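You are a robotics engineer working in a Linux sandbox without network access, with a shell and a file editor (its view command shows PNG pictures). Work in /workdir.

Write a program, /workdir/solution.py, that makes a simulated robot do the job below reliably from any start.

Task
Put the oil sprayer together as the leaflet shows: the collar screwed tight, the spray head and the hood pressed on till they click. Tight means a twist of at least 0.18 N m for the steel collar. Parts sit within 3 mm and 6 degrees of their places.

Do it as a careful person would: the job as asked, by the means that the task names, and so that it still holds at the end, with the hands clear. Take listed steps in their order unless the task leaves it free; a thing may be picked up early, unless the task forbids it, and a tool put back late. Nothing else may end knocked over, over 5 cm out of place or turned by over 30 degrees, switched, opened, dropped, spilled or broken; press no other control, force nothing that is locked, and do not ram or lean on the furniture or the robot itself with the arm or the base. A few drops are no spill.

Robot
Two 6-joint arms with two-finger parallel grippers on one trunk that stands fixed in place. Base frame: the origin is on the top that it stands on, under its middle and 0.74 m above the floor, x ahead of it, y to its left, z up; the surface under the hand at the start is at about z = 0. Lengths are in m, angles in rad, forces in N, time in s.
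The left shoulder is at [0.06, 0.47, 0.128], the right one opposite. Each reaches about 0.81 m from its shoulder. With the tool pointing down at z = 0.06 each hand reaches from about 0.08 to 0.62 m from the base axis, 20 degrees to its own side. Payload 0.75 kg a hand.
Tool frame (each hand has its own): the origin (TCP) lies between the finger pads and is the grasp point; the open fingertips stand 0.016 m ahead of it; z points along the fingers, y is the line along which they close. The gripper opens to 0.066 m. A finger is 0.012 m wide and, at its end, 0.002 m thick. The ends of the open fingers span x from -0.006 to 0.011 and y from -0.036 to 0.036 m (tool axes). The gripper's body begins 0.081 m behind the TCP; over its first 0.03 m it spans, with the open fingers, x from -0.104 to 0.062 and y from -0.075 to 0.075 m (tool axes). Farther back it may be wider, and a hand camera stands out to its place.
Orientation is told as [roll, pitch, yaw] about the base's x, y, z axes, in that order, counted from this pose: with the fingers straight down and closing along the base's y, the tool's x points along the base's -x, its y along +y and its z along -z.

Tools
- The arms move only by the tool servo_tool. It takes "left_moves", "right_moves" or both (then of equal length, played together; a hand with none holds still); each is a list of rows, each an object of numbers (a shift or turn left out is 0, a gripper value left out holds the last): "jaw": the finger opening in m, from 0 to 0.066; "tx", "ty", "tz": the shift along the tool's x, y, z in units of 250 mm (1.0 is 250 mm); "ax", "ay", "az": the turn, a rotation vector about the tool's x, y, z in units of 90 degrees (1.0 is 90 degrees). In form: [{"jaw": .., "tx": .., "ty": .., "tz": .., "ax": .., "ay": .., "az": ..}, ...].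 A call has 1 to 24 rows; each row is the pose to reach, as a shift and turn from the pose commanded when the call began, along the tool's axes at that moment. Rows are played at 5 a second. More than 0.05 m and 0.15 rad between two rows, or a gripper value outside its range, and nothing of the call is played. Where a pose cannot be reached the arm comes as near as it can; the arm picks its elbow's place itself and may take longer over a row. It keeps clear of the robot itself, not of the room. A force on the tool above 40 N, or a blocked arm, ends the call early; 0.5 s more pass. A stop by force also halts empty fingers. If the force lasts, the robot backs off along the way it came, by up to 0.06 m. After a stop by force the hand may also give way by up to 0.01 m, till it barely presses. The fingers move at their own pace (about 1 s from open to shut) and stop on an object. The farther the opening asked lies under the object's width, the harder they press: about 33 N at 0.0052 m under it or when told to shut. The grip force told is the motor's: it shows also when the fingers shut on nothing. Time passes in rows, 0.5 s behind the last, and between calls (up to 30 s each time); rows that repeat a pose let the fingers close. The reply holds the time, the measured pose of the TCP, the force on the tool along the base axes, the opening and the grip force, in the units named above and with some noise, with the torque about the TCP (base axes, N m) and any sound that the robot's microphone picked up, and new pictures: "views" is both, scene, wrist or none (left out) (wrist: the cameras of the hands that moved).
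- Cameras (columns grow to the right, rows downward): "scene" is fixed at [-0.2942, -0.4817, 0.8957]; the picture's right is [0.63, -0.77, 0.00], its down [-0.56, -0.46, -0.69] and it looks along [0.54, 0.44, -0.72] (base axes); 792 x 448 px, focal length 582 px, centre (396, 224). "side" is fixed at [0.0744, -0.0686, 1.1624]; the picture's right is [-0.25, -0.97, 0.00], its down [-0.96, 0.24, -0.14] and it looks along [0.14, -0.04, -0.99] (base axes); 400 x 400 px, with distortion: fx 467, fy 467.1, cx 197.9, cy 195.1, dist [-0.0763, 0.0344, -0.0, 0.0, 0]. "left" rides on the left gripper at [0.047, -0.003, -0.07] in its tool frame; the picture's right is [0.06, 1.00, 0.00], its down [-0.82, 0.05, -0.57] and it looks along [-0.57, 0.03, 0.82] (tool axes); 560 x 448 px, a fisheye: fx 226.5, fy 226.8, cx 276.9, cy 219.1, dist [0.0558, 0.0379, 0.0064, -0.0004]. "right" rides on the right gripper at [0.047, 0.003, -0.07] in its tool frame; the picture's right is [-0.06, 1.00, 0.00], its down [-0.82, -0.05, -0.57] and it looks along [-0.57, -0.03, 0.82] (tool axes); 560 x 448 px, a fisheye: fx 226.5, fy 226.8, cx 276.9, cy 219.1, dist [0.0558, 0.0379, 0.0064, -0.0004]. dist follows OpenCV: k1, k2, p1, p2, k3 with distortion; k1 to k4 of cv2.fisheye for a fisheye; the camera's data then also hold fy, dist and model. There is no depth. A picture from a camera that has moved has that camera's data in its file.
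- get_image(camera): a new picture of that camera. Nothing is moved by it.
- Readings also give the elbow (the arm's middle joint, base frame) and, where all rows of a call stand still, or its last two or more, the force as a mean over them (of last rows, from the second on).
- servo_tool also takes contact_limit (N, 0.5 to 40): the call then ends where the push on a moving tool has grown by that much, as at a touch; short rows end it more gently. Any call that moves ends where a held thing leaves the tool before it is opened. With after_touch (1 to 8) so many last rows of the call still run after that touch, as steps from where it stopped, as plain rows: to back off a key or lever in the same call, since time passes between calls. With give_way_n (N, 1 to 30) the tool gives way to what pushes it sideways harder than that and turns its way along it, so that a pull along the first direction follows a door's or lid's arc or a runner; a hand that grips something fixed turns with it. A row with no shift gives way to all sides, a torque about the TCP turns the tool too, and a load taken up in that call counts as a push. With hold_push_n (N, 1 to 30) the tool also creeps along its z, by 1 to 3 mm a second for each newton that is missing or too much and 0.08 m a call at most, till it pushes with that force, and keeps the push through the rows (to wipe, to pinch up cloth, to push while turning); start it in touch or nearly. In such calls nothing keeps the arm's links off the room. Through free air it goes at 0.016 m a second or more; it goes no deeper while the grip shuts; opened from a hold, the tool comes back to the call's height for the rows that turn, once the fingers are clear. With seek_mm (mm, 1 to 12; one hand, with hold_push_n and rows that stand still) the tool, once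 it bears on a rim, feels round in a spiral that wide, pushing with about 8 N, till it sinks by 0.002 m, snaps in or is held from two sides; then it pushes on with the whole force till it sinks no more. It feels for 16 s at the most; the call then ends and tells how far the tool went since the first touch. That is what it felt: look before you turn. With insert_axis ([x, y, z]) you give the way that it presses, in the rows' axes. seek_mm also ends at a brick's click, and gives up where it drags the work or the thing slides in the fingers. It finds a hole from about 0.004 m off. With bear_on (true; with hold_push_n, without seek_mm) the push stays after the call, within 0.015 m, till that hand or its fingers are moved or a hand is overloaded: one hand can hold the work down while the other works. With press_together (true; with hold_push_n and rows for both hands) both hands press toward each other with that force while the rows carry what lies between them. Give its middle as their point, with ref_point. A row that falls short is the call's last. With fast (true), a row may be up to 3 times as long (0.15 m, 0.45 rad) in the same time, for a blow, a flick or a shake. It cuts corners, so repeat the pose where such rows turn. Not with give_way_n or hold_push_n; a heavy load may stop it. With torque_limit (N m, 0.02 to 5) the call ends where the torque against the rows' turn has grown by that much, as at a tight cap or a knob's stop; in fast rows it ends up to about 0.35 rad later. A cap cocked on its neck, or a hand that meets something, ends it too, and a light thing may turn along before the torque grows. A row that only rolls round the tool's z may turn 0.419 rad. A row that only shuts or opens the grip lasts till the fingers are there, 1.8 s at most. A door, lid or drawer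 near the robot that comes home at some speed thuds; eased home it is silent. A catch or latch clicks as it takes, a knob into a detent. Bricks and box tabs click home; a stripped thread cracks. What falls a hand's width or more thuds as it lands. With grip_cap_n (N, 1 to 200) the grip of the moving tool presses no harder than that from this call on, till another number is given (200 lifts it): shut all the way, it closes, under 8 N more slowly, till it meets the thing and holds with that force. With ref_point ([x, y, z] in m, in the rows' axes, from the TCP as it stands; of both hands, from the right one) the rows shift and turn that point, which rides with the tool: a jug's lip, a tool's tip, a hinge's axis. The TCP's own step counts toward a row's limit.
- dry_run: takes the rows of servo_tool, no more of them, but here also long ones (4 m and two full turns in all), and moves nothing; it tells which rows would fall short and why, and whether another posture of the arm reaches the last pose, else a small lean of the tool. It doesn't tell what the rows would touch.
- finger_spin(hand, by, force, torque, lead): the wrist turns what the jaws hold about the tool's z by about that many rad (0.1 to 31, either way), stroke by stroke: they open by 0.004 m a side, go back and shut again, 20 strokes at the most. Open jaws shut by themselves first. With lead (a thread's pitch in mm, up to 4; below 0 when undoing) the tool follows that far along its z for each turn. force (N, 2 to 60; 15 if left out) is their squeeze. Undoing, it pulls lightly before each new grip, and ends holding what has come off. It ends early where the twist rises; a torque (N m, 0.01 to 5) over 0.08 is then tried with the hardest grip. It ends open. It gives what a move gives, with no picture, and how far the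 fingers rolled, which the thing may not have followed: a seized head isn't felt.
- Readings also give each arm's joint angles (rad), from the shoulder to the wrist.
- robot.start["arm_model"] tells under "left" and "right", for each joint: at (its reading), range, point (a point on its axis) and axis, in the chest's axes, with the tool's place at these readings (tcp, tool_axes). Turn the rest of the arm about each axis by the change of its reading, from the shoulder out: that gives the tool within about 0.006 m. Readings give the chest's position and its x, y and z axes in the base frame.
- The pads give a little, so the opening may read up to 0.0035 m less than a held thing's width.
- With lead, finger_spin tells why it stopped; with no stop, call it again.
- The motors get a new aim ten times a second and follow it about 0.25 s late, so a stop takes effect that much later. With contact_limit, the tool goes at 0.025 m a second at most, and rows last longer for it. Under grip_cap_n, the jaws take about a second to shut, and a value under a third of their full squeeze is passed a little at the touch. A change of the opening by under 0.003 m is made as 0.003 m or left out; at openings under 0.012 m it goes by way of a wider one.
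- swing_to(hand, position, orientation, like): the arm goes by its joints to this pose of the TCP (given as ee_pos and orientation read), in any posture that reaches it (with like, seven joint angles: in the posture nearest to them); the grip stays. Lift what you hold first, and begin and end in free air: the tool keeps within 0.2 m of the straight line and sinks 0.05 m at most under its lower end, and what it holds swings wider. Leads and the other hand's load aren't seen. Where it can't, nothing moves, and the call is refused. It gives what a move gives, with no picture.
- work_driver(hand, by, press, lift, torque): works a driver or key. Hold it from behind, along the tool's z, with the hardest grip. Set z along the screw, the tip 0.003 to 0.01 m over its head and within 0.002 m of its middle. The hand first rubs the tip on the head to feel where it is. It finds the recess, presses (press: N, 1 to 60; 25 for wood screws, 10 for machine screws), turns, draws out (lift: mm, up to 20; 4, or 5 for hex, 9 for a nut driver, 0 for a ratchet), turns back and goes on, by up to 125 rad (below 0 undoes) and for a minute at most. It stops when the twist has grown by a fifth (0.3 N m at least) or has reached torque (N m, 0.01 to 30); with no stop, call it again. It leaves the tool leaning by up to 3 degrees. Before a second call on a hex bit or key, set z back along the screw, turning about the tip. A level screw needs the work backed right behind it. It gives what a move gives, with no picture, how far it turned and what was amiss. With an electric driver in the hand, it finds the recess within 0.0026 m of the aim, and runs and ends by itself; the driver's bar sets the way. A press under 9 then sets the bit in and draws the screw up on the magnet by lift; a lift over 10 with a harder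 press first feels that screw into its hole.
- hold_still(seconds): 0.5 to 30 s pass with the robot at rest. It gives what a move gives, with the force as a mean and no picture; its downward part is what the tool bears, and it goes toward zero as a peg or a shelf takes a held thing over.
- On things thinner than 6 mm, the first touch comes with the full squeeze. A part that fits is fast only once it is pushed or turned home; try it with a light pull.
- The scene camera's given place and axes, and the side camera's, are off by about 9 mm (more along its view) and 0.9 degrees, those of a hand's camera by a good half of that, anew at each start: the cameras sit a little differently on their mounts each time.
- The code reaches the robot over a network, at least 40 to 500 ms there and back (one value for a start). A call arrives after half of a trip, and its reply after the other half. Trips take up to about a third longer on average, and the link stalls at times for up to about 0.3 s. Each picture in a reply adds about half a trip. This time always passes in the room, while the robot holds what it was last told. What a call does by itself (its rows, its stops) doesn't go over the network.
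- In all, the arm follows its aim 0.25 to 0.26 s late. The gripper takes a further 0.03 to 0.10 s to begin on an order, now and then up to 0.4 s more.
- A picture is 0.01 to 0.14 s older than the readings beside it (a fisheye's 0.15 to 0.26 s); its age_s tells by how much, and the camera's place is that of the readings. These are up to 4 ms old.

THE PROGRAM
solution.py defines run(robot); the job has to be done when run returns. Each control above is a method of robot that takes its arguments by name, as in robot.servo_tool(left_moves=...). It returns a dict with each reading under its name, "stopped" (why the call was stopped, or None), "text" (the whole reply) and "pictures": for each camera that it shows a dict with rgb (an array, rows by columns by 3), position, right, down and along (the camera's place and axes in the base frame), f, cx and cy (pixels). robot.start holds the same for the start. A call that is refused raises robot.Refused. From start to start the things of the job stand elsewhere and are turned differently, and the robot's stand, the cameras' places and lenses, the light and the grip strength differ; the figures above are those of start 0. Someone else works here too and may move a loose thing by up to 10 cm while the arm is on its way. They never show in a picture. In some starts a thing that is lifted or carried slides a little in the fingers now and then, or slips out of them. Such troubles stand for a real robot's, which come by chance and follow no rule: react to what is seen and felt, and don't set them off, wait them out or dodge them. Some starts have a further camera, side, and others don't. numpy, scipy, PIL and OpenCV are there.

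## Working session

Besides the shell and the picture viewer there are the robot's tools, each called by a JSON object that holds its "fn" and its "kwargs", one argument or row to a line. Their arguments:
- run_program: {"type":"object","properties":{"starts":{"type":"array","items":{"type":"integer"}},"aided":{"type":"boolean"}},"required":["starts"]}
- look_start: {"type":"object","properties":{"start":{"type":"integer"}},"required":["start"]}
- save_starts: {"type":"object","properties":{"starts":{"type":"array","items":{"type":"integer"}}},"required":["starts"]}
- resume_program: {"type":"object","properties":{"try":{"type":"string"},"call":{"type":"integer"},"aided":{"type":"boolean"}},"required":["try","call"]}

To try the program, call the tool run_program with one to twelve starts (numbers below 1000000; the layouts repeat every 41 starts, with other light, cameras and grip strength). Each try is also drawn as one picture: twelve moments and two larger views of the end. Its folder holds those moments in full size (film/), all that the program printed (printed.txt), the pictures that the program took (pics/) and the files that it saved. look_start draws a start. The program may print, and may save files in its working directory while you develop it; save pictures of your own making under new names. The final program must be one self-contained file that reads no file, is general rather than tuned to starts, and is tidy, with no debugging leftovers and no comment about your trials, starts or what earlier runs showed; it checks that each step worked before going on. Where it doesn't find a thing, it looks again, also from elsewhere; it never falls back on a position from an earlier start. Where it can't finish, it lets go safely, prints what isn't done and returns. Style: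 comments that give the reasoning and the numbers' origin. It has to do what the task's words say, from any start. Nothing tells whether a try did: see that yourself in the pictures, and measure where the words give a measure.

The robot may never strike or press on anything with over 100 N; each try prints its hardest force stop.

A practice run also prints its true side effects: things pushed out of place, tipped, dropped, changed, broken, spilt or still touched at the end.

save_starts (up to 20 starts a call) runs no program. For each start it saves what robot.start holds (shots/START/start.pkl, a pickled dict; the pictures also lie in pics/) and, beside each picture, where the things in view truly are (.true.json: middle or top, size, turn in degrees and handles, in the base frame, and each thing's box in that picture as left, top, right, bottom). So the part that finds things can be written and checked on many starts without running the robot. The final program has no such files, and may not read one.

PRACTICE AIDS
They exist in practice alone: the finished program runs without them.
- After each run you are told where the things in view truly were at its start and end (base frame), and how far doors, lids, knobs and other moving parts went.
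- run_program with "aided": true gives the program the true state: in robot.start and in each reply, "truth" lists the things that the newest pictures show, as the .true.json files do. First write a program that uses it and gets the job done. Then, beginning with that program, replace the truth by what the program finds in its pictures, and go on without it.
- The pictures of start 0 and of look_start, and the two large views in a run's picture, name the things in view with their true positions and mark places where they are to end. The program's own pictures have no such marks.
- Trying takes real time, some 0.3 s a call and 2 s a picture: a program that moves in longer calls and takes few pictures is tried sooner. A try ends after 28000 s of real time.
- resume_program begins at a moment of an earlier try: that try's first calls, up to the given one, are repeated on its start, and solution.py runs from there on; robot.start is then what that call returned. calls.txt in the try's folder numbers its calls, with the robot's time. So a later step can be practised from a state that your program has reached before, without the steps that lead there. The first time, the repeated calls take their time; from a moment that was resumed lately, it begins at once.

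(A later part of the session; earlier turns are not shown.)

```bash
cd /workdir && cat src/50_bench.py src/60_plan.py
```

```text
# ---------------------------------------------------------------- what stands where

# Poses from which a hand looks over the table: x, y to its own side, z, yaw toward the
# other side, lean, and a tip sideways. They move every joint, as the calibration needs.
SURVEY = [(0.22, 0.30, 0.24, 0.0, 0.0, 0.0), (0.24, 0.18, 0.20, -0.6, 0.5, 0.3), (0.26, 0.20, 0.20, 0.0, 0.5, 0.4),
          (0.27, 0.03, 0.21, 0.1, -0.1, -0.1), (0.27, 0.10, 0.20, 0.7, 0.4, 0.0), (0.24, 0.30, 0.21, 0.9, -0.5, 0.0),
          (0.26, 0.10, 0.20, 1.6, 0.5, 0.0), (0.20, 0.04, 0.24, 2.1, 0.0, 0.0), (0.28, -0.02, 0.20, 2.7, 0.5, 0.0),
          (0.29, 0.23, 0.20, 3.2, 0.5, -0.3)]
EASY = np.array([0, 0, 0, 0, 1.5, 0])      # picks the posture with the wrist bent down
# The ways in which each part is looked for, with a weight that favours the usual one.
# An upside-down head or hood has the outline of a standing one.
WAYS = {BOTTLE: {STANDING: 1.0, LYING: 1.0}, FILTER: {STANDING: 1.0, LYING: 0.8}, PUMP: {LYING: 1.0, STANDING: 1.0},
        COLLAR: {STANDING: 1.0, INVERTED: 0.7, LYING: 0.7}, HEAD: {STANDING: 1.0, LYING: 0.8},
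        HOOD: {STANDING: 1.0, LYING: 0.8}}
# The least merit at which a search counts as having found a part: about half of what the
# part itself gives. The plainest parts come first, so that they are not taken for the others.
FOUND = {HOOD: 0.15, HEAD: 0.2, FILTER: 0.12, BOTTLE: 0.015, PUMP: 0.07, COLLAR: 0.06}
LEAFLET_SLOPE = 0.58      # it leans back by 30 degrees


def survey_angles(arm, shift):
    """The readings for the survey's poses, each moved by `shift`."""
    angles = [arm.solve(np.array([x, y * arm.side, z]) + shift, attitude(-arm.side * yaw, lean) @ rx(arm.side * tip), EASY)
              for x, y, z, yaw, lean, tip in SURVEY]
    return [q for q in angles if q is not None]


def way_of(thing):
    return LYING if abs(thing.axis[2]) < 0.5 else STANDING if thing.axis[2] > 0 else INVERTED


def hollow(thing, views):
    """How much darker the middle of a cap's foot is than its rim, less the same at its top
    (as logarithms): above 0 if the opening is where the model has it."""
    angle = np.linspace(0, 2 * np.pi, 12, endpoint=False)
    ring = np.c_[np.cos(angle), np.sin(angle), 0 * angle] @ thing.axes.T
    bore, rim = thing.shape.rings[-1, 1], thing.shape.radius
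    votes = [0.0]
    for view in views:
        for height, side in ((0, 1), (thing.shape.length, -1)):
            centre = thing.at(height)
            pixels = view.project(centre + np.array([0.4 * bore, (bore + rim) / 2])[:, None, None] * ring)
            if -side * unit(view.centre - centre) @ thing.axis > 0.35 and sample(view.free, pixels).min() > 0:
                inner, outer = np.log(np.median(sample(view.rgb, pixels).mean(-1), 1) + 10)
                votes.append(side * (outer - inner - 0.2))
    return np.sum(votes)


class Bench:
    """The things on the table, as last seen."""

    def __init__(self, rig):
        self.rig, self.things, self.leaflet = rig, {}, None

    def find_furniture(self, views, points):
        """Finds board and leaflet, and levels the frame by the board."""
        board = Chart(views).peaks([Placed(BOARD, np.zeros(3), rz(yaw)) for yaw in np.arange(-0.3, 0.31, 0.02)])[0]
        board = fit(board, views, freedom(np.diag([0.004, 0.004, 0.003]), np.diag([0.01, 0.01, 0.015])), board.origin)
        if board.quality < 0.3:
            raise Trouble("the board was not found")
        self.rig.level = turn(cross(board.axis, UP))
        self.rig.lift = board.origin * [1, 1, 0] - self.rig.level @ board.origin
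        self.things[BOARD] = board.carried(self.rig.lift, self.rig.level)
        for view in views:
            view.locate()
        # The leaflet's print gives hundreds of matched points on one sloping plane.
        x, y, z = (points @ self.rig.level.T + self.rig.lift).T
        above = (z > 0.03) & (z < 0.26) & (x > 0.3) & (np.abs(y) < 0.4)
        planes = [(np.sum(np.abs(feet - foot) < 0.005), foot, slant) for slant in np.linspace(-0.2, 0.2, 11)
                  for feet in [(x - LEAFLET_SLOPE * z - slant * y)[above]] for foot in np.arange(0.25, 0.7, 0.003)]
        self.leaflet = max(planes)[1:]

    def find_block(self, chart):
        block = chart.peaks([Placed(BLOCK, BOARD_TOP * UP, rz(yaw)) for yaw in np.arange(0, 2 * np.pi, 0.1)])[0]
        return fit(block, nearest_views(chart.views, block.middle),
                   freedom(np.diag([0.004, 0.004, 0.001]), [0.06 * UP]), block.origin)

    def floor(self, spots):
        """The height of the table or the board under these spots."""
        spots = np.asarray(spots)[..., :2]
        board = self.things[BOARD]
        return BOARD_TOP * (np.abs((spots - board.origin[:2]) @ board.axes[:2, :2]) < BOARD.half).all(-1)

    def room(self, balls, without=(), ground=True):
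        """The gap between each ball (x, y, z, radius) and the nearest thing."""
        points = balls[:, :3]
        x, y, z = points.T
        foot, slant = self.leaflet
        # The mast stands at the origin and leans back from 0.2 m up.
        gaps = [(foot + slant * y + LEAFLET_SLOPE * z - x) / np.hypot(1, LEAFLET_SLOPE),
                np.hypot(x + 0.3 * np.maximum(z - 0.2, 0), y) - 0.055]
        gaps += [thing.distance(points) for shape, thing in self.things.items() if shape not in (BOARD, *without)]
        if ground:
            gaps += [z, self.things[BOARD].distance(points)]
        return np.min(gaps, 0) - balls[:, 3]

    def screens(self, part):
        """The other things that may hide a part."""
        return [thing for shape, thing in self.things.items() if shape not in (BOARD, BOTTLE, part)]

    def refit(self, thing, views, doubt=0.003):
        """Fits a part that rests on something."""
        turns = [30 * doubt * UP, 0.03 * thing.axes[:, 1]] if way_of(thing) == LYING else []
        thing = fit(thing, nearest_views(views, thing.middle), freedom(np.diag([doubt, doubt, 0.001]), turns),
                    thing.middle, self.screens(thing.shape.part))
        # A cap looks alike from both ends but for its opening.
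        if thing.shape in (HEAD, HOOD) and hollow(thing, views) < 0:
            thing = Placed(thing.shape, thing.at(thing.shape.length), thing.axes @ ry(np.pi), thing.quality)
        return thing

    def search(self, shape, chart):
        """The best match for a shape in all the ways in which it can rest; None if it is poor."""
        part = shape.part
        cells = np.c_[on_grid(0.03), np.zeros(GRID.size // 2)]
        allowed = (self.room(cells, (part, BLOCK), ground=False) > 0).reshape(GRID.shape[:2])
        for arm in self.rig.arms:
            allowed &= norm(GRID - arm.shoulder[:2]) > 0.15
        found = [(0.0, None)]
        for way, prior in WAYS[part].items():
            # The board's edges pass for a lying glass, so that is the last resort.
            if part is BOTTLE and max(merit for merit, _ in found) > FOUND[BOTTLE]:
                break
            yaws = np.arange(0, 2 * np.pi, min(0.015 / part.length, 0.4)) if way == LYING else [0.0]
            for level in (0.0, BOARD_TOP):
                for guess in chart.peaks([resting(shape, way, level * UP, yaw) for yaw in yaws],
                                         allowed & (self.floor(GRID) == level), 4 if way == LYING else 2):
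                    thing = self.refit(guess, chart.views)
                    found.append((prior * thing.quality * guess.quality, thing))
        merit, thing = max(found, key=lambda pair: pair[0])
        say('search',part.name,'merit %.3f'%merit,thing and (way_of(thing),thing.middle,round(float(thing.quality),2))) #dev
        return thing if merit > FOUND[part] else None

# ---------------------------------------------------------------- planning

PAD = np.array([0.0025, 0.0, 0.010])      # where the pads touch: on their middle line, 6 mm from the tips
HOVER = 0.05      # a hand comes down on a part, and takes it up, over this height
LOW = 0.02        # the bottle is carried lower, as it is of glass

# Balls (x, y, z, radius) that cover the hand behind the fingers with 5 mm to spare: the
# jaws' rail, their motor, the camera, the box opposite it, the wrist.
HAND_BODY = np.array([(x, y, -0.086, 0.019) for x in (-0.008, 0.008) for y in np.linspace(-0.063, 0.063, 7)]
                     + [(-0.013, 0, -0.114, 0.036), (0.05, 0, -0.082, 0.019), (0.032, 0, -0.1, 0.024),
                        (-0.088, 0, -0.117, 0.039), (-0.055, 0, -0.12, 0.026), (0, 0, -0.16, 0.048), (0, 0, -0.2, 0.05)])
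_SECTIONS = np.array([[(x, y, z) for x in (x0, (x0 + x1) / 2, x1) for y in ys] for z, x0, x1, ys in FINGER])
FINGER_POINTS = np.concatenate([np.linspace(a, b, 2, endpoint=False) for a, b in zip(_SECTIONS, _SECTIONS[1:])]).reshape(-1, 3)
FINGER_BALLS = np.array([(0.003, 0.002, 0.009, 0.009), (0.002, 0.006, -0.005, 0.013), (0, 0.012, -0.025, 0.021),
                         (0.002, 0.015, -0.05, 0.028)])
NO_BALLS = np.zeros((0, 4))


class Grip:
    """A way to hold a part: at this height and width (mm), the fingers' direction this many
    degrees from its axis at least and at most. `drop`: how far above its seat it is let
    go (mm), so that the fingers stay over the bottle's rim."""

    def __init__(self, height, width, least, most, drop=0):
        self.height, self.width, self.drop = height / 1000, width / 1000, drop / 1000
        self.angles = [np.radians(a) for a in range(-180, 180, 10) if least <= abs(a) <= most]
        self.opening = min(self.width + 0.018, OPEN)

    def held(self, shape, angle):
        axes = ry(np.pi + angle)
        return Placed(shape, PAD - self.height * axes[:, 2], axes)


GRIPS = {BOTTLE: [Grip(103.5, 34, 0, 90), Grip(73, 52, 0, 90)],                      # neck, body
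         FILTER: [Grip(87, 33, 0, 30, drop=15), Grip(68, 24, 50, 100, drop=37)],      # flange, tube
         PUMP: [Grip(99, 16, 0, 80, drop=1), Grip(72, 16.5, 70, 100, drop=28)],       # hub, body
         COLLAR: [Grip(13.5, 44, 0, 180)], HEAD: [Grip(12.5, 20, 0, 180)], HOOD: [Grip(20, 38, 0, 180)]}

# A pose with the readings from which the hand comes to it; a way to carry a part from one
# stance to another; and who turns the collar while who holds the bottle.
Stance = namedtuple("Stance", "cost place axes above", defaults=(np.inf, None, None, None))
Carry = namedtuple("Carry", "cost arm grip held take put", defaults=(np.inf,) + (None,) * 5)
Screwing = namedtuple("Screwing", "cost arm turn hold")
STROKE = 2.4      # rad; short enough for the turning hand's box to stay away from the holding hand
COLLAR_GRIP = 0.0135      # high on the collar's 20.5 mm band, which keeps the two hands apart


def cheapest(choices):
    return min(choices, key=lambda choice: choice[0])


def skin(thing):
    """Points all over a part, as balls without radius."""
    part = thing.shape.part
    rings = np.r_[part.profile, (part.walls[:, :2] + part.walls[:, 2:]) / 2]
    angle = np.linspace(0, 2 * np.pi, 8, endpoint=False)[:, None]
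    points = np.dstack(np.broadcast_arrays(rings[:, 1] * np.cos(angle), rings[:, 1] * np.sin(angle), rings[:, 0]))
    points = thing.origin + points.reshape(-1, 3) @ thing.axes.T
    return np.c_[points, 0 * points[:, 0]]


def arm_balls(arm, q, gap, coarse=False):
    """Balls that cover forearm, hand and fingers at these readings. `coarse` takes a
    few large ones for the fingers, which is close enough between the two arms."""
    place, axes = arm.pose(q)
    finger = (FINGER_BALLS if coarse else np.c_[FINGER_POINTS, 0 * FINGER_POINTS[:, 0]]) + [0, gap / 2, 0, 0]
    balls = np.r_[HAND_BODY, finger, finger * [1, -1, 1, 1]]
    balls[:, :3] = place + balls[:, :3] @ axes.T
    elbow, wrist = arm.chain(q)[:2]
    return np.r_[balls, np.c_[np.linspace(elbow, wrist, 6), np.full(6, 0.045)]]


def apart(balls, others):
    """The least gap between two sets of balls."""
    return (cdist(balls[:, :3], others[:, :3]) - others[:, 3] - balls[:, 3:]).min(initial=1.0)


def tool_poses(thing, held):
    """The tool's poses, all round a part's axis, at which it holds the part like this."""
    for spin in np.linspace(0, 2 * np.pi, 24, endpoint=False):
        axes = thing.axes @ rz(spin) @ held.axes.T
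        yield thing.origin - axes @ held.origin, axes


def strain(arm, q):
    """How awkward a posture is: nearly stretched, the wrist nearly straight or much
    twisted, or a joint near its end."""
    spare = np.minimum(q - arm.limit[:, 0], arm.limit[:, 1] - q)
    return (3 * max(0.9 - q[2], 0) + 6 * max(0.35 - abs(q[4]), 0) + 0.2 * abs(q[3]) + 0.05 * abs(q[5])
            + 3 * np.maximum(0.3 - spare, 0).sum())


def parked(arm):
    """Readings with the arm folded above its own side of the table."""
    return np.array([-0.35 * arm.side, -0.55, 1.95, 0.0, 1.74, 0.0])


DETOURS = [(0.06, 0.0), (0.12, 0.0), (0.19, 0.0), (0.0, 0.07), (0.06, 0.11)]


def drawn_back(arm, q, rise, back):
    """Readings with the tool higher and back along its fingers, and as much nearer to the
    shoulder as the reach demands."""
    place, axes = arm.pose(q)
    inward = unit((arm.shoulder - place) * [1, 1, 0])
    for pull in np.arange(0, 0.2, 0.02):
        moved = arm.solve(place + rise * UP - back * axes[:, 2] + pull * inward, axes, q)
        if moved is not None and moved[2] > min(q[2], 0.8) - 0.05:
            return moved
    return q


class Planner(Bench):
    """Chooses poses and routes. A choice has a cost; about 1 is a slight drawback."""

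    def stance(self, arm, poses, gap, rise=HOVER, back=0.0, without=(), others=NO_BALLS):
        """The best of these poses to come to from `rise` higher and `back` behind it.
        `without`: parts that do not count as in the way; `others`: balls that do."""
        best = Stance()
        for place, axes in poses:
            away = rise * UP - back * axes[:, 2]
            top = arm.solve(place + away, axes, EASY, 0.1)
            low = None if top is None else arm.solve(place, axes, top, 0.1)
            if low is None or np.abs(top - low).max() > 0.3 + 6 * norm(away):
                continue
            cost = max(strain(arm, top), strain(arm, low)) + 3 * abs(axes[2, 1])
            if cost < best.cost:
                balls = arm_balls(arm, low, gap)
                swept = np.concatenate([balls + np.r_[shift, 0] for shift in np.linspace(0 * away, away, 3)])
                room = min(self.room(swept, without, ground=False).min(), apart(arm_balls(arm, low, gap, True), others))
                # The fingertips have to come close to what a part rests on, so that gap counts less.
                ground = min(self.things[BOARD].distance(balls[:, :3]) - balls[:, 3]).clip(max=min(balls[:, 2] - balls[:, 3]))
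                cost += 0.02 / room + 0.005 / ground if min(room, ground) > 0.0015 else np.inf
                best = cheapest([best, Stance(cost, place, axes, top)])
        return best

    def route(self, arm, goal):
        """The shortest route that leaves room, by way of poses above or behind both ends, or
        of the parking pose; None if there is none."""
        other = self.rig.other(arm)
        others = arm_balls(other, other.q, other.gap, True)
        stops = [arm.q, goal, parked(arm)] + [drawn_back(arm, q, rise, back) for q in (arm.q, goal) for rise, back in DETOURS]

        def room(q):
            balls = arm_balls(arm, q, arm.gap)
            if arm.load:
                balls = np.r_[balls, skin(arm.load.carried(*arm.pose(q)))]
            return min(self.room(balls).min(), apart(arm_balls(arm, q, arm.gap, True), others))

        least = min(room(arm.q) - 0.003, room(goal) - 0.003, 0.003)

        @cache
        def leg(a, b):
            path = arm.joint_path(stops[b], stops[a]) if np.abs(stops[b] - stops[a]).max() > 1e-3 else []
            gaps = np.array([room(q) for q in path])
            return 0.1 * len(path) + np.sum(np.where(gaps > least, (np.maximum(0.025 - gaps, 0) / 0.015) ** 3, np.inf)), path

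        count, best = len(DETOURS), (np.inf, None)
        routes = [(0, first, *middle, last, 1) for first in (0, *range(3, 3 + count)) for middle in ((), (2,))
                  for last in (1, *range(3 + count, 3 + 2 * count))]
        for route in routes:
            cost, path = 0.0, []
            for a, b in zip(route, route[1:]):
                if a != b and cost < best[0]:
                    # A row's rest at each corner keeps the arm from cutting it.
                    cost, path = cost + leg(a, b)[0] + 0.3, path + leg(a, b)[1] + [stops[b]]
            best = cheapest([best, (cost, path)])
            if best[0] < 0.11 * len(path):
                break
        return best[1]

    def carry(self, thing, goal, mounting=False):
        """The best arm and grip to take a part from where it rests to `goal`."""
        part, best = thing.shape.part, Carry()
        # Once the collar is on, it covers the bottle's neck.
        grips = GRIPS[part][1:] if part is BOTTLE and COLLAR in thing.shape.seats else GRIPS[part]
        for arm, (grip, angle) in product(self.rig.arms, [(grip, angle) for grip in grips for angle in grip.angles]):
            # A cap is pressed on from above: a leaning wrist would have to bear the push.
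            if mounting and part in (HEAD, HOOD) and abs(angle) > 0.55:
                continue
            held, drop = grip.held(thing.shape, angle), grip.drop * mounting
            ends = [(thing, HOVER, [part]), (goal, LOW if part is BOTTLE else HOVER, [part])]
            if mounting:
                ends[1] = goal.moved(drop * UP), ENTRY[part] + 0.012 - REST[part] - drop, [part, BOTTLE]
            cost, stances = 50 * drop, []
            for at, rise, without in ends:
                # Those poses count whose fingers point at most level, and the steeper the better.
                poses = [pose for pose in tool_poses(at, held) if pose[1][2, 2] < 0.1 and abs(pose[1][2, 1]) < 0.3]
                if poses and cost < best.cost:
                    stances.append(self.stance(arm, poses, grip.opening, rise, without=without))
                    cost += stances[-1].cost + 2 * (1 + max(pose[1][2, 2] for pose in poses))
            if len(stances) == 2 and cost < best.cost:
                best = Carry(cost, arm, grip, held, *stances)
        return best

    def mounting(self, thing):
        """The best way to take a part straight onto the bottle."""
        goal = self.things[BOTTLE].origin + REST[thing.shape] * UP
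        return self.carry(thing, Placed(thing.shape, goal, np.eye(3)), True)

    def detour(self, part):
        """The best way to set a part down so that it is easier to mount, and what that costs
        in all. A hand turns a part by a quarter at most, so one that is upside down is laid
        on its side first, and stood up in a second go."""
        thing, choices = self.things[part], []
        ways = {INVERTED: [LYING], STANDING: [STANDING], LYING: [LYING] if part is PUMP else [STANDING]}[way_of(thing)]
        for spot, way in product(self.free_spots(part, max(part.length / 2, part.radius), 3), ways):
            for yaw in np.arange(0, 2 * np.pi, np.pi / 4) if way == LYING else [0.0]:
                goal = resting(part, way, spot, yaw)
                carry = self.carry(thing, goal)
                if carry.arm:
                    on = self.carry(goal, resting(part, STANDING, spot)) if way_of(thing) == INVERTED else self.mounting(goal)
                    choices.append((carry.cost + min(on.cost, 20), carry))
        return cheapest(choices + [(np.inf, Carry())])

    def free_spots(self, part, size, count):
        """Spots on the board, 4 cm or more apart, that both hands reach with ease and that
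        leave room round something of this radius; the best come first."""
        spots = np.array([(x, y, BOARD_TOP) for x in np.arange(0.14, 0.34, 0.01) for y in np.arange(-0.2, 0.201, 0.01)])
        low, high = (self.room(np.c_[spots + up * UP, 0 * spots[:, 0]], [part], ground=False) - size for up in (0.015, 0.09))
        far = np.max([norm((spots - arm.shoulder)[:, :2]) for arm in self.rig.arms], 0)
        cost = (0.03 / np.maximum(low, 1e-4) + 0.05 / np.maximum(high, 1e-4) + 30 * np.maximum(0.2 - spots[:, 0], 0)
                + (50 if part is BOTTLE else 5) * np.maximum(far - 0.51, 0))
        cost[self.things[BOARD].distance(spots - UP) > -size - 0.01] = np.inf
        for _ in range(count):
            spot = spots[cost.argmin()]
            cost[norm(spots - spot) < 0.04] = np.inf
            yield spot

    def over_bottle(self, arm, height):
        """The stance in which a hand grips from straight above what is at this height on the bottle."""
        place = self.things[BOTTLE].origin + (height + PAD[2]) * UP
        return self.stance(arm, [(place, attitude(yaw)) for yaw in np.arange(0, 2 * np.pi, 0.2)], OPEN, without=[BOTTLE])

    def screwing(self):
        """The best stances for the hand that turns the collar and for the one that holds the
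        bottle. That one lies nearly level, its camera just over the board and its box just
        under the other hand."""
        foot, choices = self.things[BOTTLE].origin, []
        poses = [(foot + height * UP - 0.004 * attitude(yaw, lean)[:, 2], attitude(yaw, lean))
                 for yaw in np.arange(0, 2 * np.pi, 0.2) for lean, height in ((-1.4, 0.061), (-1.47, 0.068), (-1.52, 0.072))]
        for arm in self.rig.arms:
            turning = self.over_bottle(arm, REST[COLLAR] + COLLAR_GRIP)
            if turning.cost < np.inf:
                low = arm.solve(turning.place - (REST[COLLAR] - HOME[COLLAR]) * UP, turning.axes, turning.above)
                swept = np.concatenate([arm_balls(arm, low + roll * np.eye(6)[5], 0.056, True)
                                        for roll in np.linspace(-STROKE / 2, STROKE / 2, 7)])
                room = self.room(swept, [BOTTLE]).min()
                # The hands come close here, so their balls count without the 5 mm to spare.
                hold = self.stance(self.rig.other(arm), poses, OPEN, 0.0, 0.06, [BOTTLE], swept - [0, 0, 0, 0.01])
                choices.append(Screwing(turning.cost + hold.cost + (0.02 / room if room > 0 else np.inf), arm, turning, hold))
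        return cheapest(choices + [Screwing(np.inf, None, None, None)])

    def outlook(self, foot, steps):
        """What these steps of the job would cost with the bottle standing there."""
        real, self.things = self.things, dict(self.things)
        seats, cost = dict(real[BOTTLE].shape.seats), 0.0
        for part in steps:
            self.things[BOTTLE] = Placed(Stack(seats), foot, np.eye(3))
            if part in self.things:
                cost += min(self.mounting(self.things[part]).cost, 8)      # 8: about what a detour costs
                del self.things[part]
            if part is COLLAR:
                cost += self.screwing().cost
            seats[part] = HOME[part]
        self.things = real
        return cost

    def lookouts(self, arm, point, others=NO_BALLS):
        """Two postures in which a hand's camera is level with a point and sees it from
        directions well apart, the nearer one first. `others`: balls to keep clear of."""
        found = []
        for yaw, lean, far in product(np.arange(0, 2 * np.pi, 0.2), (-0.9, -1.2, -1.5), (0.135, 0.165)):
            axes = attitude(yaw, lean)
            place = point - far * rz(yaw)[:, 0] + 0.01 * UP - axes @ arm.mount[0]
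            stance = self.stance(arm, [(place, axes)], OPEN, 0, others=others)
            if stance.cost < np.inf:
                found.append((stance.cost + 30 * far, yaw, stance.above))
        if not found:
            raise Trouble("there is no place to watch from")
        first, second = min(product(found, repeat=2),
                            key=lambda two: two[0][0] + two[1][0] + 1.5 / (np.sin(two[0][1] - two[1][1]) ** 2 + 0.05))
        say('lookouts',round(first[1],1),round(second[1],1),'cost %.1f %.1f'%(first[0],second[0])) #dev
        return sorted((first[2], second[2]), key=lambda q: norm(q - arm.q))
```

```bash
cd /workdir && cat src/70_hands.py
```

```text
# ---------------------------------------------------------------- handling

# The least quality of a close look's fit that counts as seeing a part. The faintest part,
# the glass bottle, gives about 0.15; bare wood gives up to 0.05.
SEEN = 0.09


class Hands(Planner):
    """The moves that the job is made of."""

    def travel(self, arm, goal):
        """Where a route straightens the wrist, the arm may stop short; it goes on from there."""
        for _ in range(3):
            if np.abs(goal - arm.q).max() < 0.02:
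                return
            path = self.route(arm, goal)
            if path is not None:
                with suppress(FellShort):
                    return arm.follow(path)
        raise Trouble(f"there is no free way for the {arm.name} arm")

    def park(self, arm):
        self.travel(arm, parked(arm))

    def withdraw(self, arm):
        """Goes straight back to where the hand came from."""
        if arm.way_out:
            arm.line(*arm.way_out, 0.012)
            arm.way_out = None

    def release(self, arm):
        arm.open()
        arm.load = None
        self.withdraw(arm)

    def come_down(self, arm, stance, part, height, offset):
        """Comes down on a part, looking again on the way, until the point `offset` of the
        tool is on the part's axis at this height."""
        self.travel(arm, stance.above)
        thing, axes, views = self.things[part], stance.axes, []
        for rise, doubt in ((0.015, 0.004), (0.0, 0.0015)):
            views.append(arm.look())
            seen = self.refit(thing, views, doubt)
            note('down',part,seen,thing) #dev
            if seen.quality < SEEN or way_of(seen) != way_of(thing):
                raise Trouble(f"the {part.name} is not where it was")
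            if way_of(thing) == LYING:
                axes = turn(cross(thing.axis, seen.axis)) @ axes
            thing = self.things[part] = seen
            place = thing.at(height) - axes @ offset
            arm.way_out = place + HOVER * UP, axes
            arm.line(place + rise * UP, axes, 0.012)
        arm.settle(place, axes)

    def take(self, carry):
        """Picks a part up."""
        arm, grip, part = carry.arm, carry.grip, carry.held.shape.part
        self.park(self.rig.other(arm))
        arm.open(grip.opening)
        self.come_down(arm, carry.take, part, grip.height, PAD)
        arm.shut()
        st(arm,'gripped') #dev
        if not arm.holds(grip.width):
            raise Trouble(f"the {part.name} is not between the fingers")
        arm.load = carry.held
        self.carried = carry._replace(take=Stance(0, *arm.pose(), carry.take.above))
        del self.things[part]
        if part is BOTTLE:
            arm.way_out = arm.way_out[0] - (HOVER - LOW) * UP, arm.way_out[1]
        self.withdraw(arm)

    def still_holds(self, arm):
        if not arm.holds(self.carried.grip.width):
            raise Trouble(f"the {self.carried.held.shape.name} has slipped")

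    def set_down(self, arm, stance):
        """Sets down what the hand holds; a millimetre too deep, so that it surely stands."""
        self.travel(arm, stance.above)
        self.still_holds(arm)
        arm.way_out = stance.place + HOVER * UP, stance.axes
        arm.line(stance.place + 0.01 * UP, stance.axes, 0.012)
        arm.line(stance.place - 0.001 * UP, stance.axes, 0.004)
        thing = arm.load.carried(stance.place, stance.axes)
        self.release(arm)
        # A round part may have turned in the fingers, so its spin is set anew.
        way, spot = way_of(thing), np.r_[thing.middle[:2], self.floor(thing.middle)]
        self.things[thing.shape.part] = resting(thing.shape, way, spot, np.arctan2(thing.axis[1], thing.axis[0]) * (way == LYING))

    def move(self, carry):
        """Takes a part to another place on the board."""
        part = carry.held.shape.part
        say('move',part.name,'cost %.1f'%carry.cost,carry.arm.name,carry.grip.height,carry.held.axis,'to',carry.put.place) #dev
        self.take(carry)
        self.set_down(carry.arm, carry.put)
        seen = self.refit(self.things[part], [carry.arm.look()])
        note('set',part,seen,self.things[part]) #dev
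        if seen.quality < SEEN:
            raise Trouble(f"the {part.name} did not stay where it was set down")
        self.things[part] = seen.moved((self.things[part].middle - seen.middle) * UP)

    def sight(self, watcher, others=()):
        """A view of the bottle from the side, and the level direction across it. The camera's
        place is uncertain by some mm, so it is set by where the bottle shows."""
        view, bottle = watcher.look(), self.things[BOTTLE]
        across = cross(unit((bottle.origin - view.centre) * [1, 1, 0]), UP)
        seen = fit(bottle, [view], freedom([0.003 * across, 0.003 * UP]), bottle.at(bottle.shape.length), others)
        note('sight',BOTTLE,seen,bottle,[view],others) #dev
        view.centre = view.centre + bottle.origin - seen.origin
        return view, across, seen.quality

    def watch(self, arm, lookouts, doubt):
        """Finds the part that an arm holds over the bottle, in the other hand's views from
        one or two lookouts. One view tells nothing about the distance."""
        watcher, sights = self.rig.other(arm), []
        for q in lookouts:
            self.travel(watcher, q)
            place, axes = arm.pose()
            fingers = Placed(Fingers(arm.gap), place, axes)
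            sights.append(self.sight(watcher, [fingers]))
        self.still_holds(arm)
        views, (across, *_), _ = zip(*sights)
        shifts = [doubt * across, doubt * cross(across, UP)][:len(views)] + [doubt * UP]
        held, pad = arm.load.carried(place, axes), place + axes @ PAD
        if held.shape.length < 0.05:
            # The fingers cover much of a short part, but their own edges are plain. They tell
            # by how much the two arms disagree; and the part is midway between them.
            miss = place - fit(fingers, views, freedom(shifts), pad, [held]).origin
            say('fingers',np.round(miss*1000,1)) #dev
            self.things[BOTTLE] = self.things[BOTTLE].moved(miss)
            for view in views:
                view.centre = view.centre + miss
            shifts = doubt * (axes * [0.5, 0.12, 0.7]).T
        # A part can slide down between the pads, and swing about the line between them.
        seen = fit(held, views, freedom(shifts, [3 * doubt * axes[:, 0], 12 * doubt * axes[:, 1]]), pad,
                   [fingers, self.things[BOTTLE]])
        note('watch%d'%len(views),held.shape,seen,held,views,[fingers,self.things[BOTTLE]]) #dev
        arm.load = seen.gripped(place, axes)
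        self.last_views=views #dev

    def aimed(self, arm, height):
        """The pose in which the held part is upright on the bottle's axis, its foot at this height."""
        axes = arm.pose()[1]
        axes = turn(cross(axes @ arm.load.axis, UP)) @ axes
        return self.things[BOTTLE].origin + height * UP - axes @ arm.load.origin, axes

    def bring(self, carry):
        """Takes the held part over the bottle. Returns the lookouts for the other hand."""
        arm, bottle = carry.arm, self.things[BOTTLE]
        self.travel(arm, carry.put.above)
        view, held = arm.look(), arm.load.carried(*arm.pose())
        seen = fit(bottle, [view], freedom(0.003 * np.eye(3)[:2]), bottle.middle, [held])
        note('over',BOTTLE,seen,bottle,None,[held]) #dev
        path = arm.line_path(carry.put.place, carry.put.axes, 0.02)
        others = np.concatenate([arm_balls(arm, q, OPEN, True) for q in [arm.q] + path])
        return self.lookouts(self.rig.other(arm), bottle.at(ENTRY[held.shape]), others)

    def line_up(self, arm, lookouts):
        """Holds a part just over its entry. Tells whether it is seen within 2 mm of the
        bottle's axis, which is the play of the filter tube in the neck."""
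        entry = ENTRY[arm.load.shape]
        lookouts = sorted(lookouts, key=lambda q: norm(q - self.rig.other(arm).q))
        self.watch(arm, lookouts, 0.003)
        arm.way_out = self.aimed(arm, entry + 0.012)
        arm.line(*self.aimed(arm, entry + 0.005), 0.004)
        arm.settle(*self.aimed(arm, entry + 0.004), arm.load.origin)
        self.watch(arm, lookouts[1:], 0.001)
        say('off %.1f'%(self.off_axis(arm)*1000)) #dev
        return self.off_axis(arm) < 0.002

    def lower(self, arm, height):
        """Lowers the held part, slowly where it enters, and tells whether it got there. The
        arm is soft, so a part that catches stays high, after a push of a few newtons."""
        inside = ENTRY[arm.load.shape] - 0.008
        for stop, step in ((max(inside, height), 0.003), (min(inside, height + 0.01), 0.006), (height, 0.003)):
            if self.foot(arm) - 0.002 > stop >= height:
                arm.line(*self.aimed(arm, stop), step)
                say('lower %.3f'%stop,np.round(self.things[BOTTLE].local(arm.load.carried(*arm.pose()).origin)*1000,1),arm.force) #dev
                if self.foot(arm) > stop + 0.005:
                    return False
        return True

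    def foot(self, arm):
        """The height of the held part's foot over the bottle's."""
        return self.things[BOTTLE].local(arm.load.carried(*arm.pose()).origin)[2]

    def off_axis(self, arm):
        return norm(self.things[BOTTLE].local(arm.load.carried(*arm.pose()).origin)[:2])
```

```bash
cd /workdir && cat src/80_job.py; cat dev/rec.py dev/main.py
```

```text
# ---------------------------------------------------------------- the job

PITCH, THREAD = 0.003, 4 * np.pi      # the collar sinks 6 mm in two turns
# The wrist reads about a quarter more than it gives, and 0.04 N m of friction on top. So
# this reading is some 0.3 N m at the collar: well over 0.18, and half of what the pads can give.
TIGHT = 0.45
TRIES = 12


class Job(Hands):
    def __init__(self, rig):
        super().__init__(rig)
        self.seats = {}          # the parts on the bottle, with the heights of their feet
        self.turned = 0.0        # how far the collar has been screwed on
        self.carried = None      # the latest Carry, with the stance in which the part was taken
        self.views = []

    @property
    def todo(self):
        """The parts that are not home yet, in the leaflet's order."""
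        return [part for part in PARTS[1:] if self.seats.get(part) != HOME[part]]

    # -- looking round

    def survey(self, number):
        """Looks over the table with both hands and finds what is on it. Each further survey
        is taken from other places, and from higher, as the sprayer has grown."""
        shift = np.array([0.02 * np.cos(2.4 * number), 0.04 * np.sin(2.4 * number), 0.03]) * (number > 0)
        views = []
        for arm in self.rig.arms:
            arm.open(OPEN)
            arm.follow(arm.joint_path(parked(arm)))
        for arm in self.rig.arms:
            for q in survey_angles(arm, shift):
                arm.follow(arm.joint_path(q))
                views.append(arm.look())
            arm.follow(arm.joint_path(parked(arm)))
        if BOARD not in self.things:
            self.views += views
            self.find_furniture(self.views, calibrate(self.rig.arms, self.views))
        chart = Chart(views)
        self.things = {BOARD: self.things[BOARD], BLOCK: self.find_block(chart)}
        # A part that only rested on the bottle may have come off.
        part = next(iter(self.todo), None)
        if not (part is COLLAR and self.turned > STROKE):
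            self.seats.pop(part, None)
        for shape in FOUND:
            thing = shape not in self.seats and self.search(Stack(self.seats) if shape is BOTTLE else shape, chart)
            if thing:
                self.things[shape] = thing
        # One that is not on the table may have fallen into its place. The filter tube's dark
        # bore would show there; any other is noted as not quite home, and is felt for later.
        if self.carried and BOTTLE in self.things and part not in (None, *self.things, *self.seats):
            if part is not FILTER:
                self.set_seat(part, REST[part] + 0.001)
            elif hollow(Placed(FILTER, self.things[BOTTLE].at(HOME[FILTER]), np.eye(3)), views) < -3:
                self.set_seat(part, HOME[part])
        for shape in PARTS:
            if shape not in (*self.things, *self.seats):
                raise Trouble(f"the {shape.name} was not found")

    def set_seat(self, part, height):
        self.seats[part] = height
        foot = self.things[BOTTLE].origin
        self.things[BOTTLE] = resting(Stack(self.seats), STANDING, np.r_[foot[:2], self.floor(foot)])

    # -- the steps

    def place_bottle(self):
        """Moves the bottle to where both hands can work on it, unless it is well placed."""
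        bottle = self.things[BOTTLE]
        reach = max(norm((bottle.origin - arm.shoulder)[:2]) for arm in self.rig.arms)
        choices = [(self.outlook(bottle.origin, self.todo), None)] if way_of(bottle) == STANDING and reach < 0.57 else []
        for spot in self.free_spots(BOTTLE, BOTTLE.radius, 4):
            carry = self.carry(bottle, resting(bottle.shape, STANDING, spot))
            choices.append((self.outlook(spot, self.todo) + carry.cost + 3 * bool(self.seats), carry))
        say('bottle',[(round(c,1),k and k.put and k.put.place[:2]) for c,k in choices]) #dev
        cost, carry = cheapest(choices)
        if cost == np.inf:
            raise Trouble("there is no place to work on the bottle")
        if carry:
            self.move(carry)

    def mount(self, part):
        """Takes a part from the table and puts it on the bottle."""
        carry = self.mounting(self.things[part])
        for _ in range(3):
            cost, first = self.detour(part) if carry.cost > 6 else (np.inf, None)
            if cost < carry.cost:
                self.move(first)
                carry = self.mounting(self.things[part])
        if carry.cost == np.inf:
            raise Trouble(f"the {part.name} cannot be taken where it is")
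        arm = carry.arm
        say('mount',part.name,'cost %.1f'%carry.cost,arm.name,carry.grip.height,carry.held.axis) #dev
        self.take(carry)
        lookouts = self.bring(carry)
        for _ in range(4):
            self.rig.heard = ""
            if self.line_up(arm, lookouts) and self.lower(arm, REST[part] + carry.grip.drop):
                home = part in (HEAD, HOOD) and self.snap_on(arm)
                if self.foot(arm) < ENTRY[part] - 0.002 or home:
                    break
            arm.line(*arm.way_out, 0.006)
        else:
            raise Trouble(f"the {part.name} does not go in")
        self.still_holds(arm)
        self.set_seat(part, HOME[part] if home else REST[part])
        self.release(arm)
        if self.sight(self.rig.other(arm))[2] < SEEN:
            raise Trouble(f"the bottle is not seen with the {part.name} on it")

    def snap_on(self, arm):
        """Presses the held cap home, harder each time up to the 30 N that a push fit may
        need; the way that it has yet to go adds up to 8 N. Tells whether it is home."""
        part = arm.load.shape
        for force in (12, 19, 26):
            arm.press(*self.aimed(arm, HOME[part]), force)
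            say('press',force,self.rig.heard,np.round(self.things[BOTTLE].local(arm.load.carried(*arm.pose()).origin)*1000,1),arm.force) #dev
            if "snap" in self.rig.heard or "click" in self.rig.heard:
                return True
            if self.foot(arm) > ENTRY[part] - 0.001:
                return False
        return self.foot(arm) < HOME[part] + 0.0015

    def push_home(self, part):
        """Grips a part that should be sitting on the bottle, and presses it home."""
        grip, height = GRIPS[part][0], self.seats[part] + GRIPS[part][0].height
        _, arm, stance = cheapest([(stance.cost, arm, stance) for arm in self.rig.arms for stance in [self.over_bottle(arm, height)]])
        if stance.cost == np.inf:
            raise Trouble(f"the {part.name} cannot be reached")
        self.park(self.rig.other(arm))
        arm.open(grip.opening)
        self.come_down(arm, stance, BOTTLE, height, PAD)
        arm.shut()
        if not arm.holds(grip.width):
            raise Trouble(f"the {part.name} is not on the bottle")
        arm.load, self.rig.heard = grip.held(part, 0.0), ""
        self.carried = Carry(0, arm, grip, arm.load)
        if part is PUMP or self.snap_on(arm):
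            self.set_seat(part, HOME[part])
        self.release(arm)
        if part in self.todo:
            raise Trouble(f"the {part.name} does not click")

    def screw(self):
        """Screws the collar tight while the other hand holds the bottle."""
        cost, arm, turning, hold = self.screwing()
        if cost == np.inf:
            raise Trouble("there is no room to hold the bottle")
        holder = self.rig.other(arm)
        say('screw cost %.1f'%cost,arm.name,hold.place,hold.axes[:,2]) #dev
        self.park(arm)
        for hand in (holder, arm):
            hand.open(OPEN)
        self.travel(holder, hold.above)
        holder.way_out = holder.pose()
        holder.line(hold.place, hold.axes, 0.012)
        holder.shut()
        st(holder,'holds') #dev
        if not holder.holds(2 * BOTTLE.radius):
            raise Trouble("the bottle is not between the fingers")
        # The collar's axis has to be the wrist's, or it would be swung round.
        self.come_down(arm, turning, BOTTLE, self.seats[COLLAR] + COLLAR_GRIP, PAD * UP)
        self.tighten(arm, arm.q[5])
        self.set_seat(COLLAR, HOME[COLLAR])
        self.release(arm)
        self.park(arm)
        self.release(holder)

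    def stroke(self, arm, start, by):
        """Takes a new grip at the roll `start` and turns the collar, until the twist rises.
        With 16 N the pads slip at 0.35 N m, which spares the thread when the stop comes late."""
        back = np.linspace(0, start - arm.q[5], 8)[1:]
        arm.servo([row(jaw=0.056)] * 2 + [row(swing=roll * UP, jaw=0.056) for roll in back])
        arm.shut(16)
        if not arm.holds(2 * COLLAR.radius):
            raise Trouble("the collar is not between the fingers")
        # The first stroke bears down a little, so that the thread takes.
        sink = PITCH * by / (2 * np.pi) + 0.0015 * (self.turned < STROKE / 2)
        start = arm.q[5]
        reply = arm.servo([row(share * sink * UP, share * by * UP) for share in np.linspace(0, 1, 25)[1:]],
                          torque_limit=0.12 if by > 0 else 0.5)
        self.turned += arm.q[5] - start
        self.set_seat(COLLAR, REST[COLLAR] - PITCH * np.clip(self.turned, 0, THREAD - 0.5) / (2 * np.pi))
        say('stroke turned %.2f'%self.turned,'twist',arm.twist,'gap %.1f'%(arm.gap*1000),arm.pose()[0]*1000,bool(reply['stopped'])) #dev
        return bool(reply["stopped"]) or arm.twist > 0.2

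    def tighten(self, arm, middle):
        """Turns the collar in strokes about the roll `middle`, until it is tight."""
        for _ in range(20):
            before = self.turned
            if not self.stroke(arm, middle - STROKE / 2, STROKE):
                continue
            if self.turned > THREAD - 2:
                # With the full grip, each small step adds up to 0.1 N m.
                for _ in range(16):
                    arm.servo([row(swing=0.025 * UP)] * 2, grip_cap_n=200)
                    say('twist',arm.twist) #dev
                    if arm.twist > TIGHT:
                        return
            elif self.turned < before + 0.3:
                # It binds before the thread's end even in a new grip, so it is cocked: undo it.
                for _ in range(int(self.turned / STROKE) + 2):
                    self.stroke(arm, middle + STROKE / 2, -STROKE)
                self.turned = 0.0
        raise Trouble("the collar does not go tight")

    def assemble(self):
        """Does the steps that are left."""
        self.place_bottle()
        for part in self.todo:
            dump(self) #dev
            if part not in self.seats:
                self.mount(part)
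                self.turned = 0.0
            dump(self) #dev
            if part is COLLAR:
                self.screw()
            elif part in self.todo:
                self.push_home(part)

    def clear_hands(self):
        """Empties both hands and parks them. A part that has entered its place is let go
        there; any other is put back where it was taken."""
        for arm in sorted(self.rig.arms, key=lambda arm: -arm.pose()[0][2]):
            part = arm.load and arm.holds(self.carried.grip.width) and arm.load.shape.part
            if part and part not in self.seats and not (arm.way_out and self.entered(arm)):
                self.withdraw(arm)
                self.park(self.rig.other(arm))
                self.set_down(arm, self.carried.take)
            elif arm.way_out or arm.load:
                self.release(arm)
            self.park(arm)

    def entered(self, arm):
        part = arm.load.shape
        return part in ENTRY and self.foot(arm) < ENTRY[part] - 0.006 and self.off_axis(arm) < 0.005


def run(robot):
    job, done = Job(Rig(robot)), False
    for number in range(TRIES):
        try:
            if number:
                job.clear_hands()
            # The last two tries only serve to let go safely.
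            if not done and number < TRIES - 2:
                job.survey(number)
                dump(job) #dev
                job.assemble()
                done = True
                job.clear_hands()
            break
        except Trouble as trouble:
            say('TROUBLE',trouble); dump(job) #dev
            print(f"Trouble: {trouble}.")
    left = ", ".join(part.name for part in job.todo) or "the last check"
    print("The oil sprayer is put together." if done else f"Not done: {left}.")

import pickle, traceback, sys, time, os, glob
np.set_printoptions(precision=4,suppress=True,linewidth=200)
class Rec:
    def __init__(s,robot):
        s.robot=robot; s.start=robot.start; s.Refused=robot.Refused; s.f=open('out.txt','w'); s.t=time.time(); s.old=[]
        if REPLAY:
            s.old=pickle.load(open(glob.glob('/workdir/runs/'+REPLAY[0]+'*/log.pkl')[0],'rb'))[:REPLAY[1]+1]; s.start=s.old[0][2]
        s.log=[('start',{},s.start)]
    def __getattr__(s,n):
        def f(**k):
            if len(s.log)<len(s.old):
                n0,k,r=s.old[len(s.log)]
                assert n0==n,('replay differs',len(s.log),n0,n)
            else:
                try: r=getattr(s.robot,n)(**k)
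                except s.Refused as e: say('   REFUSED',n,e); raise
            s.log.append((n,k,r))
            extra=''
            more={x:r[x] for x in r if not x.startswith(('stopped','left_','right_','chest','left joints','right joints')) and x not in('stopped','text','time_s','pictures','taken','truth')}
            if r.get('stopped') or extra or more: say('   #%d %s stopped=%s %s %s'%(len(s.log)-1,n,r.get('stopped'),extra,more))
            return r
        return f
    def skip(s,rig):
        s.log=list(s.old); rig.reply=[r for n,k,r in s.log if 'left_ee_pos' in r][-1]
        for a in rig.arms: a.read()
    def save(s): pickle.dump(s.log,open('log.pkl','wb')); say('real time',round(time.time()-s.t))
REC=None
def say(*a): print('[%d]'%(len(REC.log)-1) if REC else '',*a,file=REC.f if REC else sys.stdout,flush=True)
def recorded(fn):
    def run(robot):
        global REC
        REC=Rec(robot)
        try: fn(REC)
        except Exception: say(traceback.format_exc()); print('EXC',traceback.format_exc()[-300:])
        finally: REC.save()
    return run

SHAPES={p.name:p for p in PARTS+[BOARD,BLOCK]}
def _pl(x): return None if x is None else ({p.name:h for p,h in x.shape.seats.items()} if isinstance(x.shape,Stack) else x.shape.name,x.origin,x.axes,x.quality)
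def _unpl(d): return None if d is None else Placed(Stack({SHAPES[n]:h for n,h in d[0].items()}) if isinstance(d[0],dict) else SHAPES[d[0]],*d[1:])
STATES={}
def dump(J):
    r=J.rig; STATES[len(REC.log)-1]=dict(arms=[(a.errors,a.mount,a.way,_pl(a.load)) for a in r.arms],level=r.level,lift=r.lift,leaflet=J.leaflet,things={s.name:_pl(t) for s,t in J.things.items()},extra=dict(seats={p.name:h for p,h in J.seats.items()},turned=J.turned,outs=[a.way_out for a in r.arms]))
    pickle.dump(STATES,open('states.pkl','wb'))
def undump(J,d):
    r=J.rig
    for a,(e,m,w,l) in zip(r.arms,d['arms']): a.errors,a.mount,a.way,a.load=e,m,w,_unpl(l)
    r.level,r.lift,J.leaflet=d['level'],d['lift'],d['leaflet']; J.things={SHAPES[n]:_unpl(t) for n,t in d['things'].items()}
    e=d['extra']; J.seats={SHAPES[n]:h for n,h in e['seats'].items()}; J.turned=e['turned']
    for a,o in zip(r.arms,e['outs']): a.way_out=o
def restore(J):
    S=pickle.load(open(glob.glob('/workdir/runs/'+REPLAY[0]+'*/states.pkl')[0],'rb')); STATES.update({k:v for k,v in S.items() if k<=REPLAY[1]})
    undump(J,S[max(k for k in S if k<=REPLAY[1])]); REC.skip(J.rig)

NOTES=[]
def note(tag,part,seen,was,views=None,others=()):
    say(tag,part.name,'q %.2f'%seen.quality,np.round((seen.origin-was.origin)*1000,1),'tilt %.1f'%np.degrees(norm(cross(seen.axis,was.axis))))
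    NOTES.append((len(REC.log)-1,tag,part.name,_pl(seen),_pl(was),[(o.shape.gap,o.origin,o.axes) if isinstance(o.shape,Fingers) else _pl(o) for o in others],len(views or [])))
    pickle.dump(NOTES,open('notes.pkl','wb'))
def st(arm,tag=''):
    p,R=arm.pose(); say(tag,arm.name,'p',np.round(p*1000,1),'gap',round(arm.gap*1000,1))
run=recorded(run)
```

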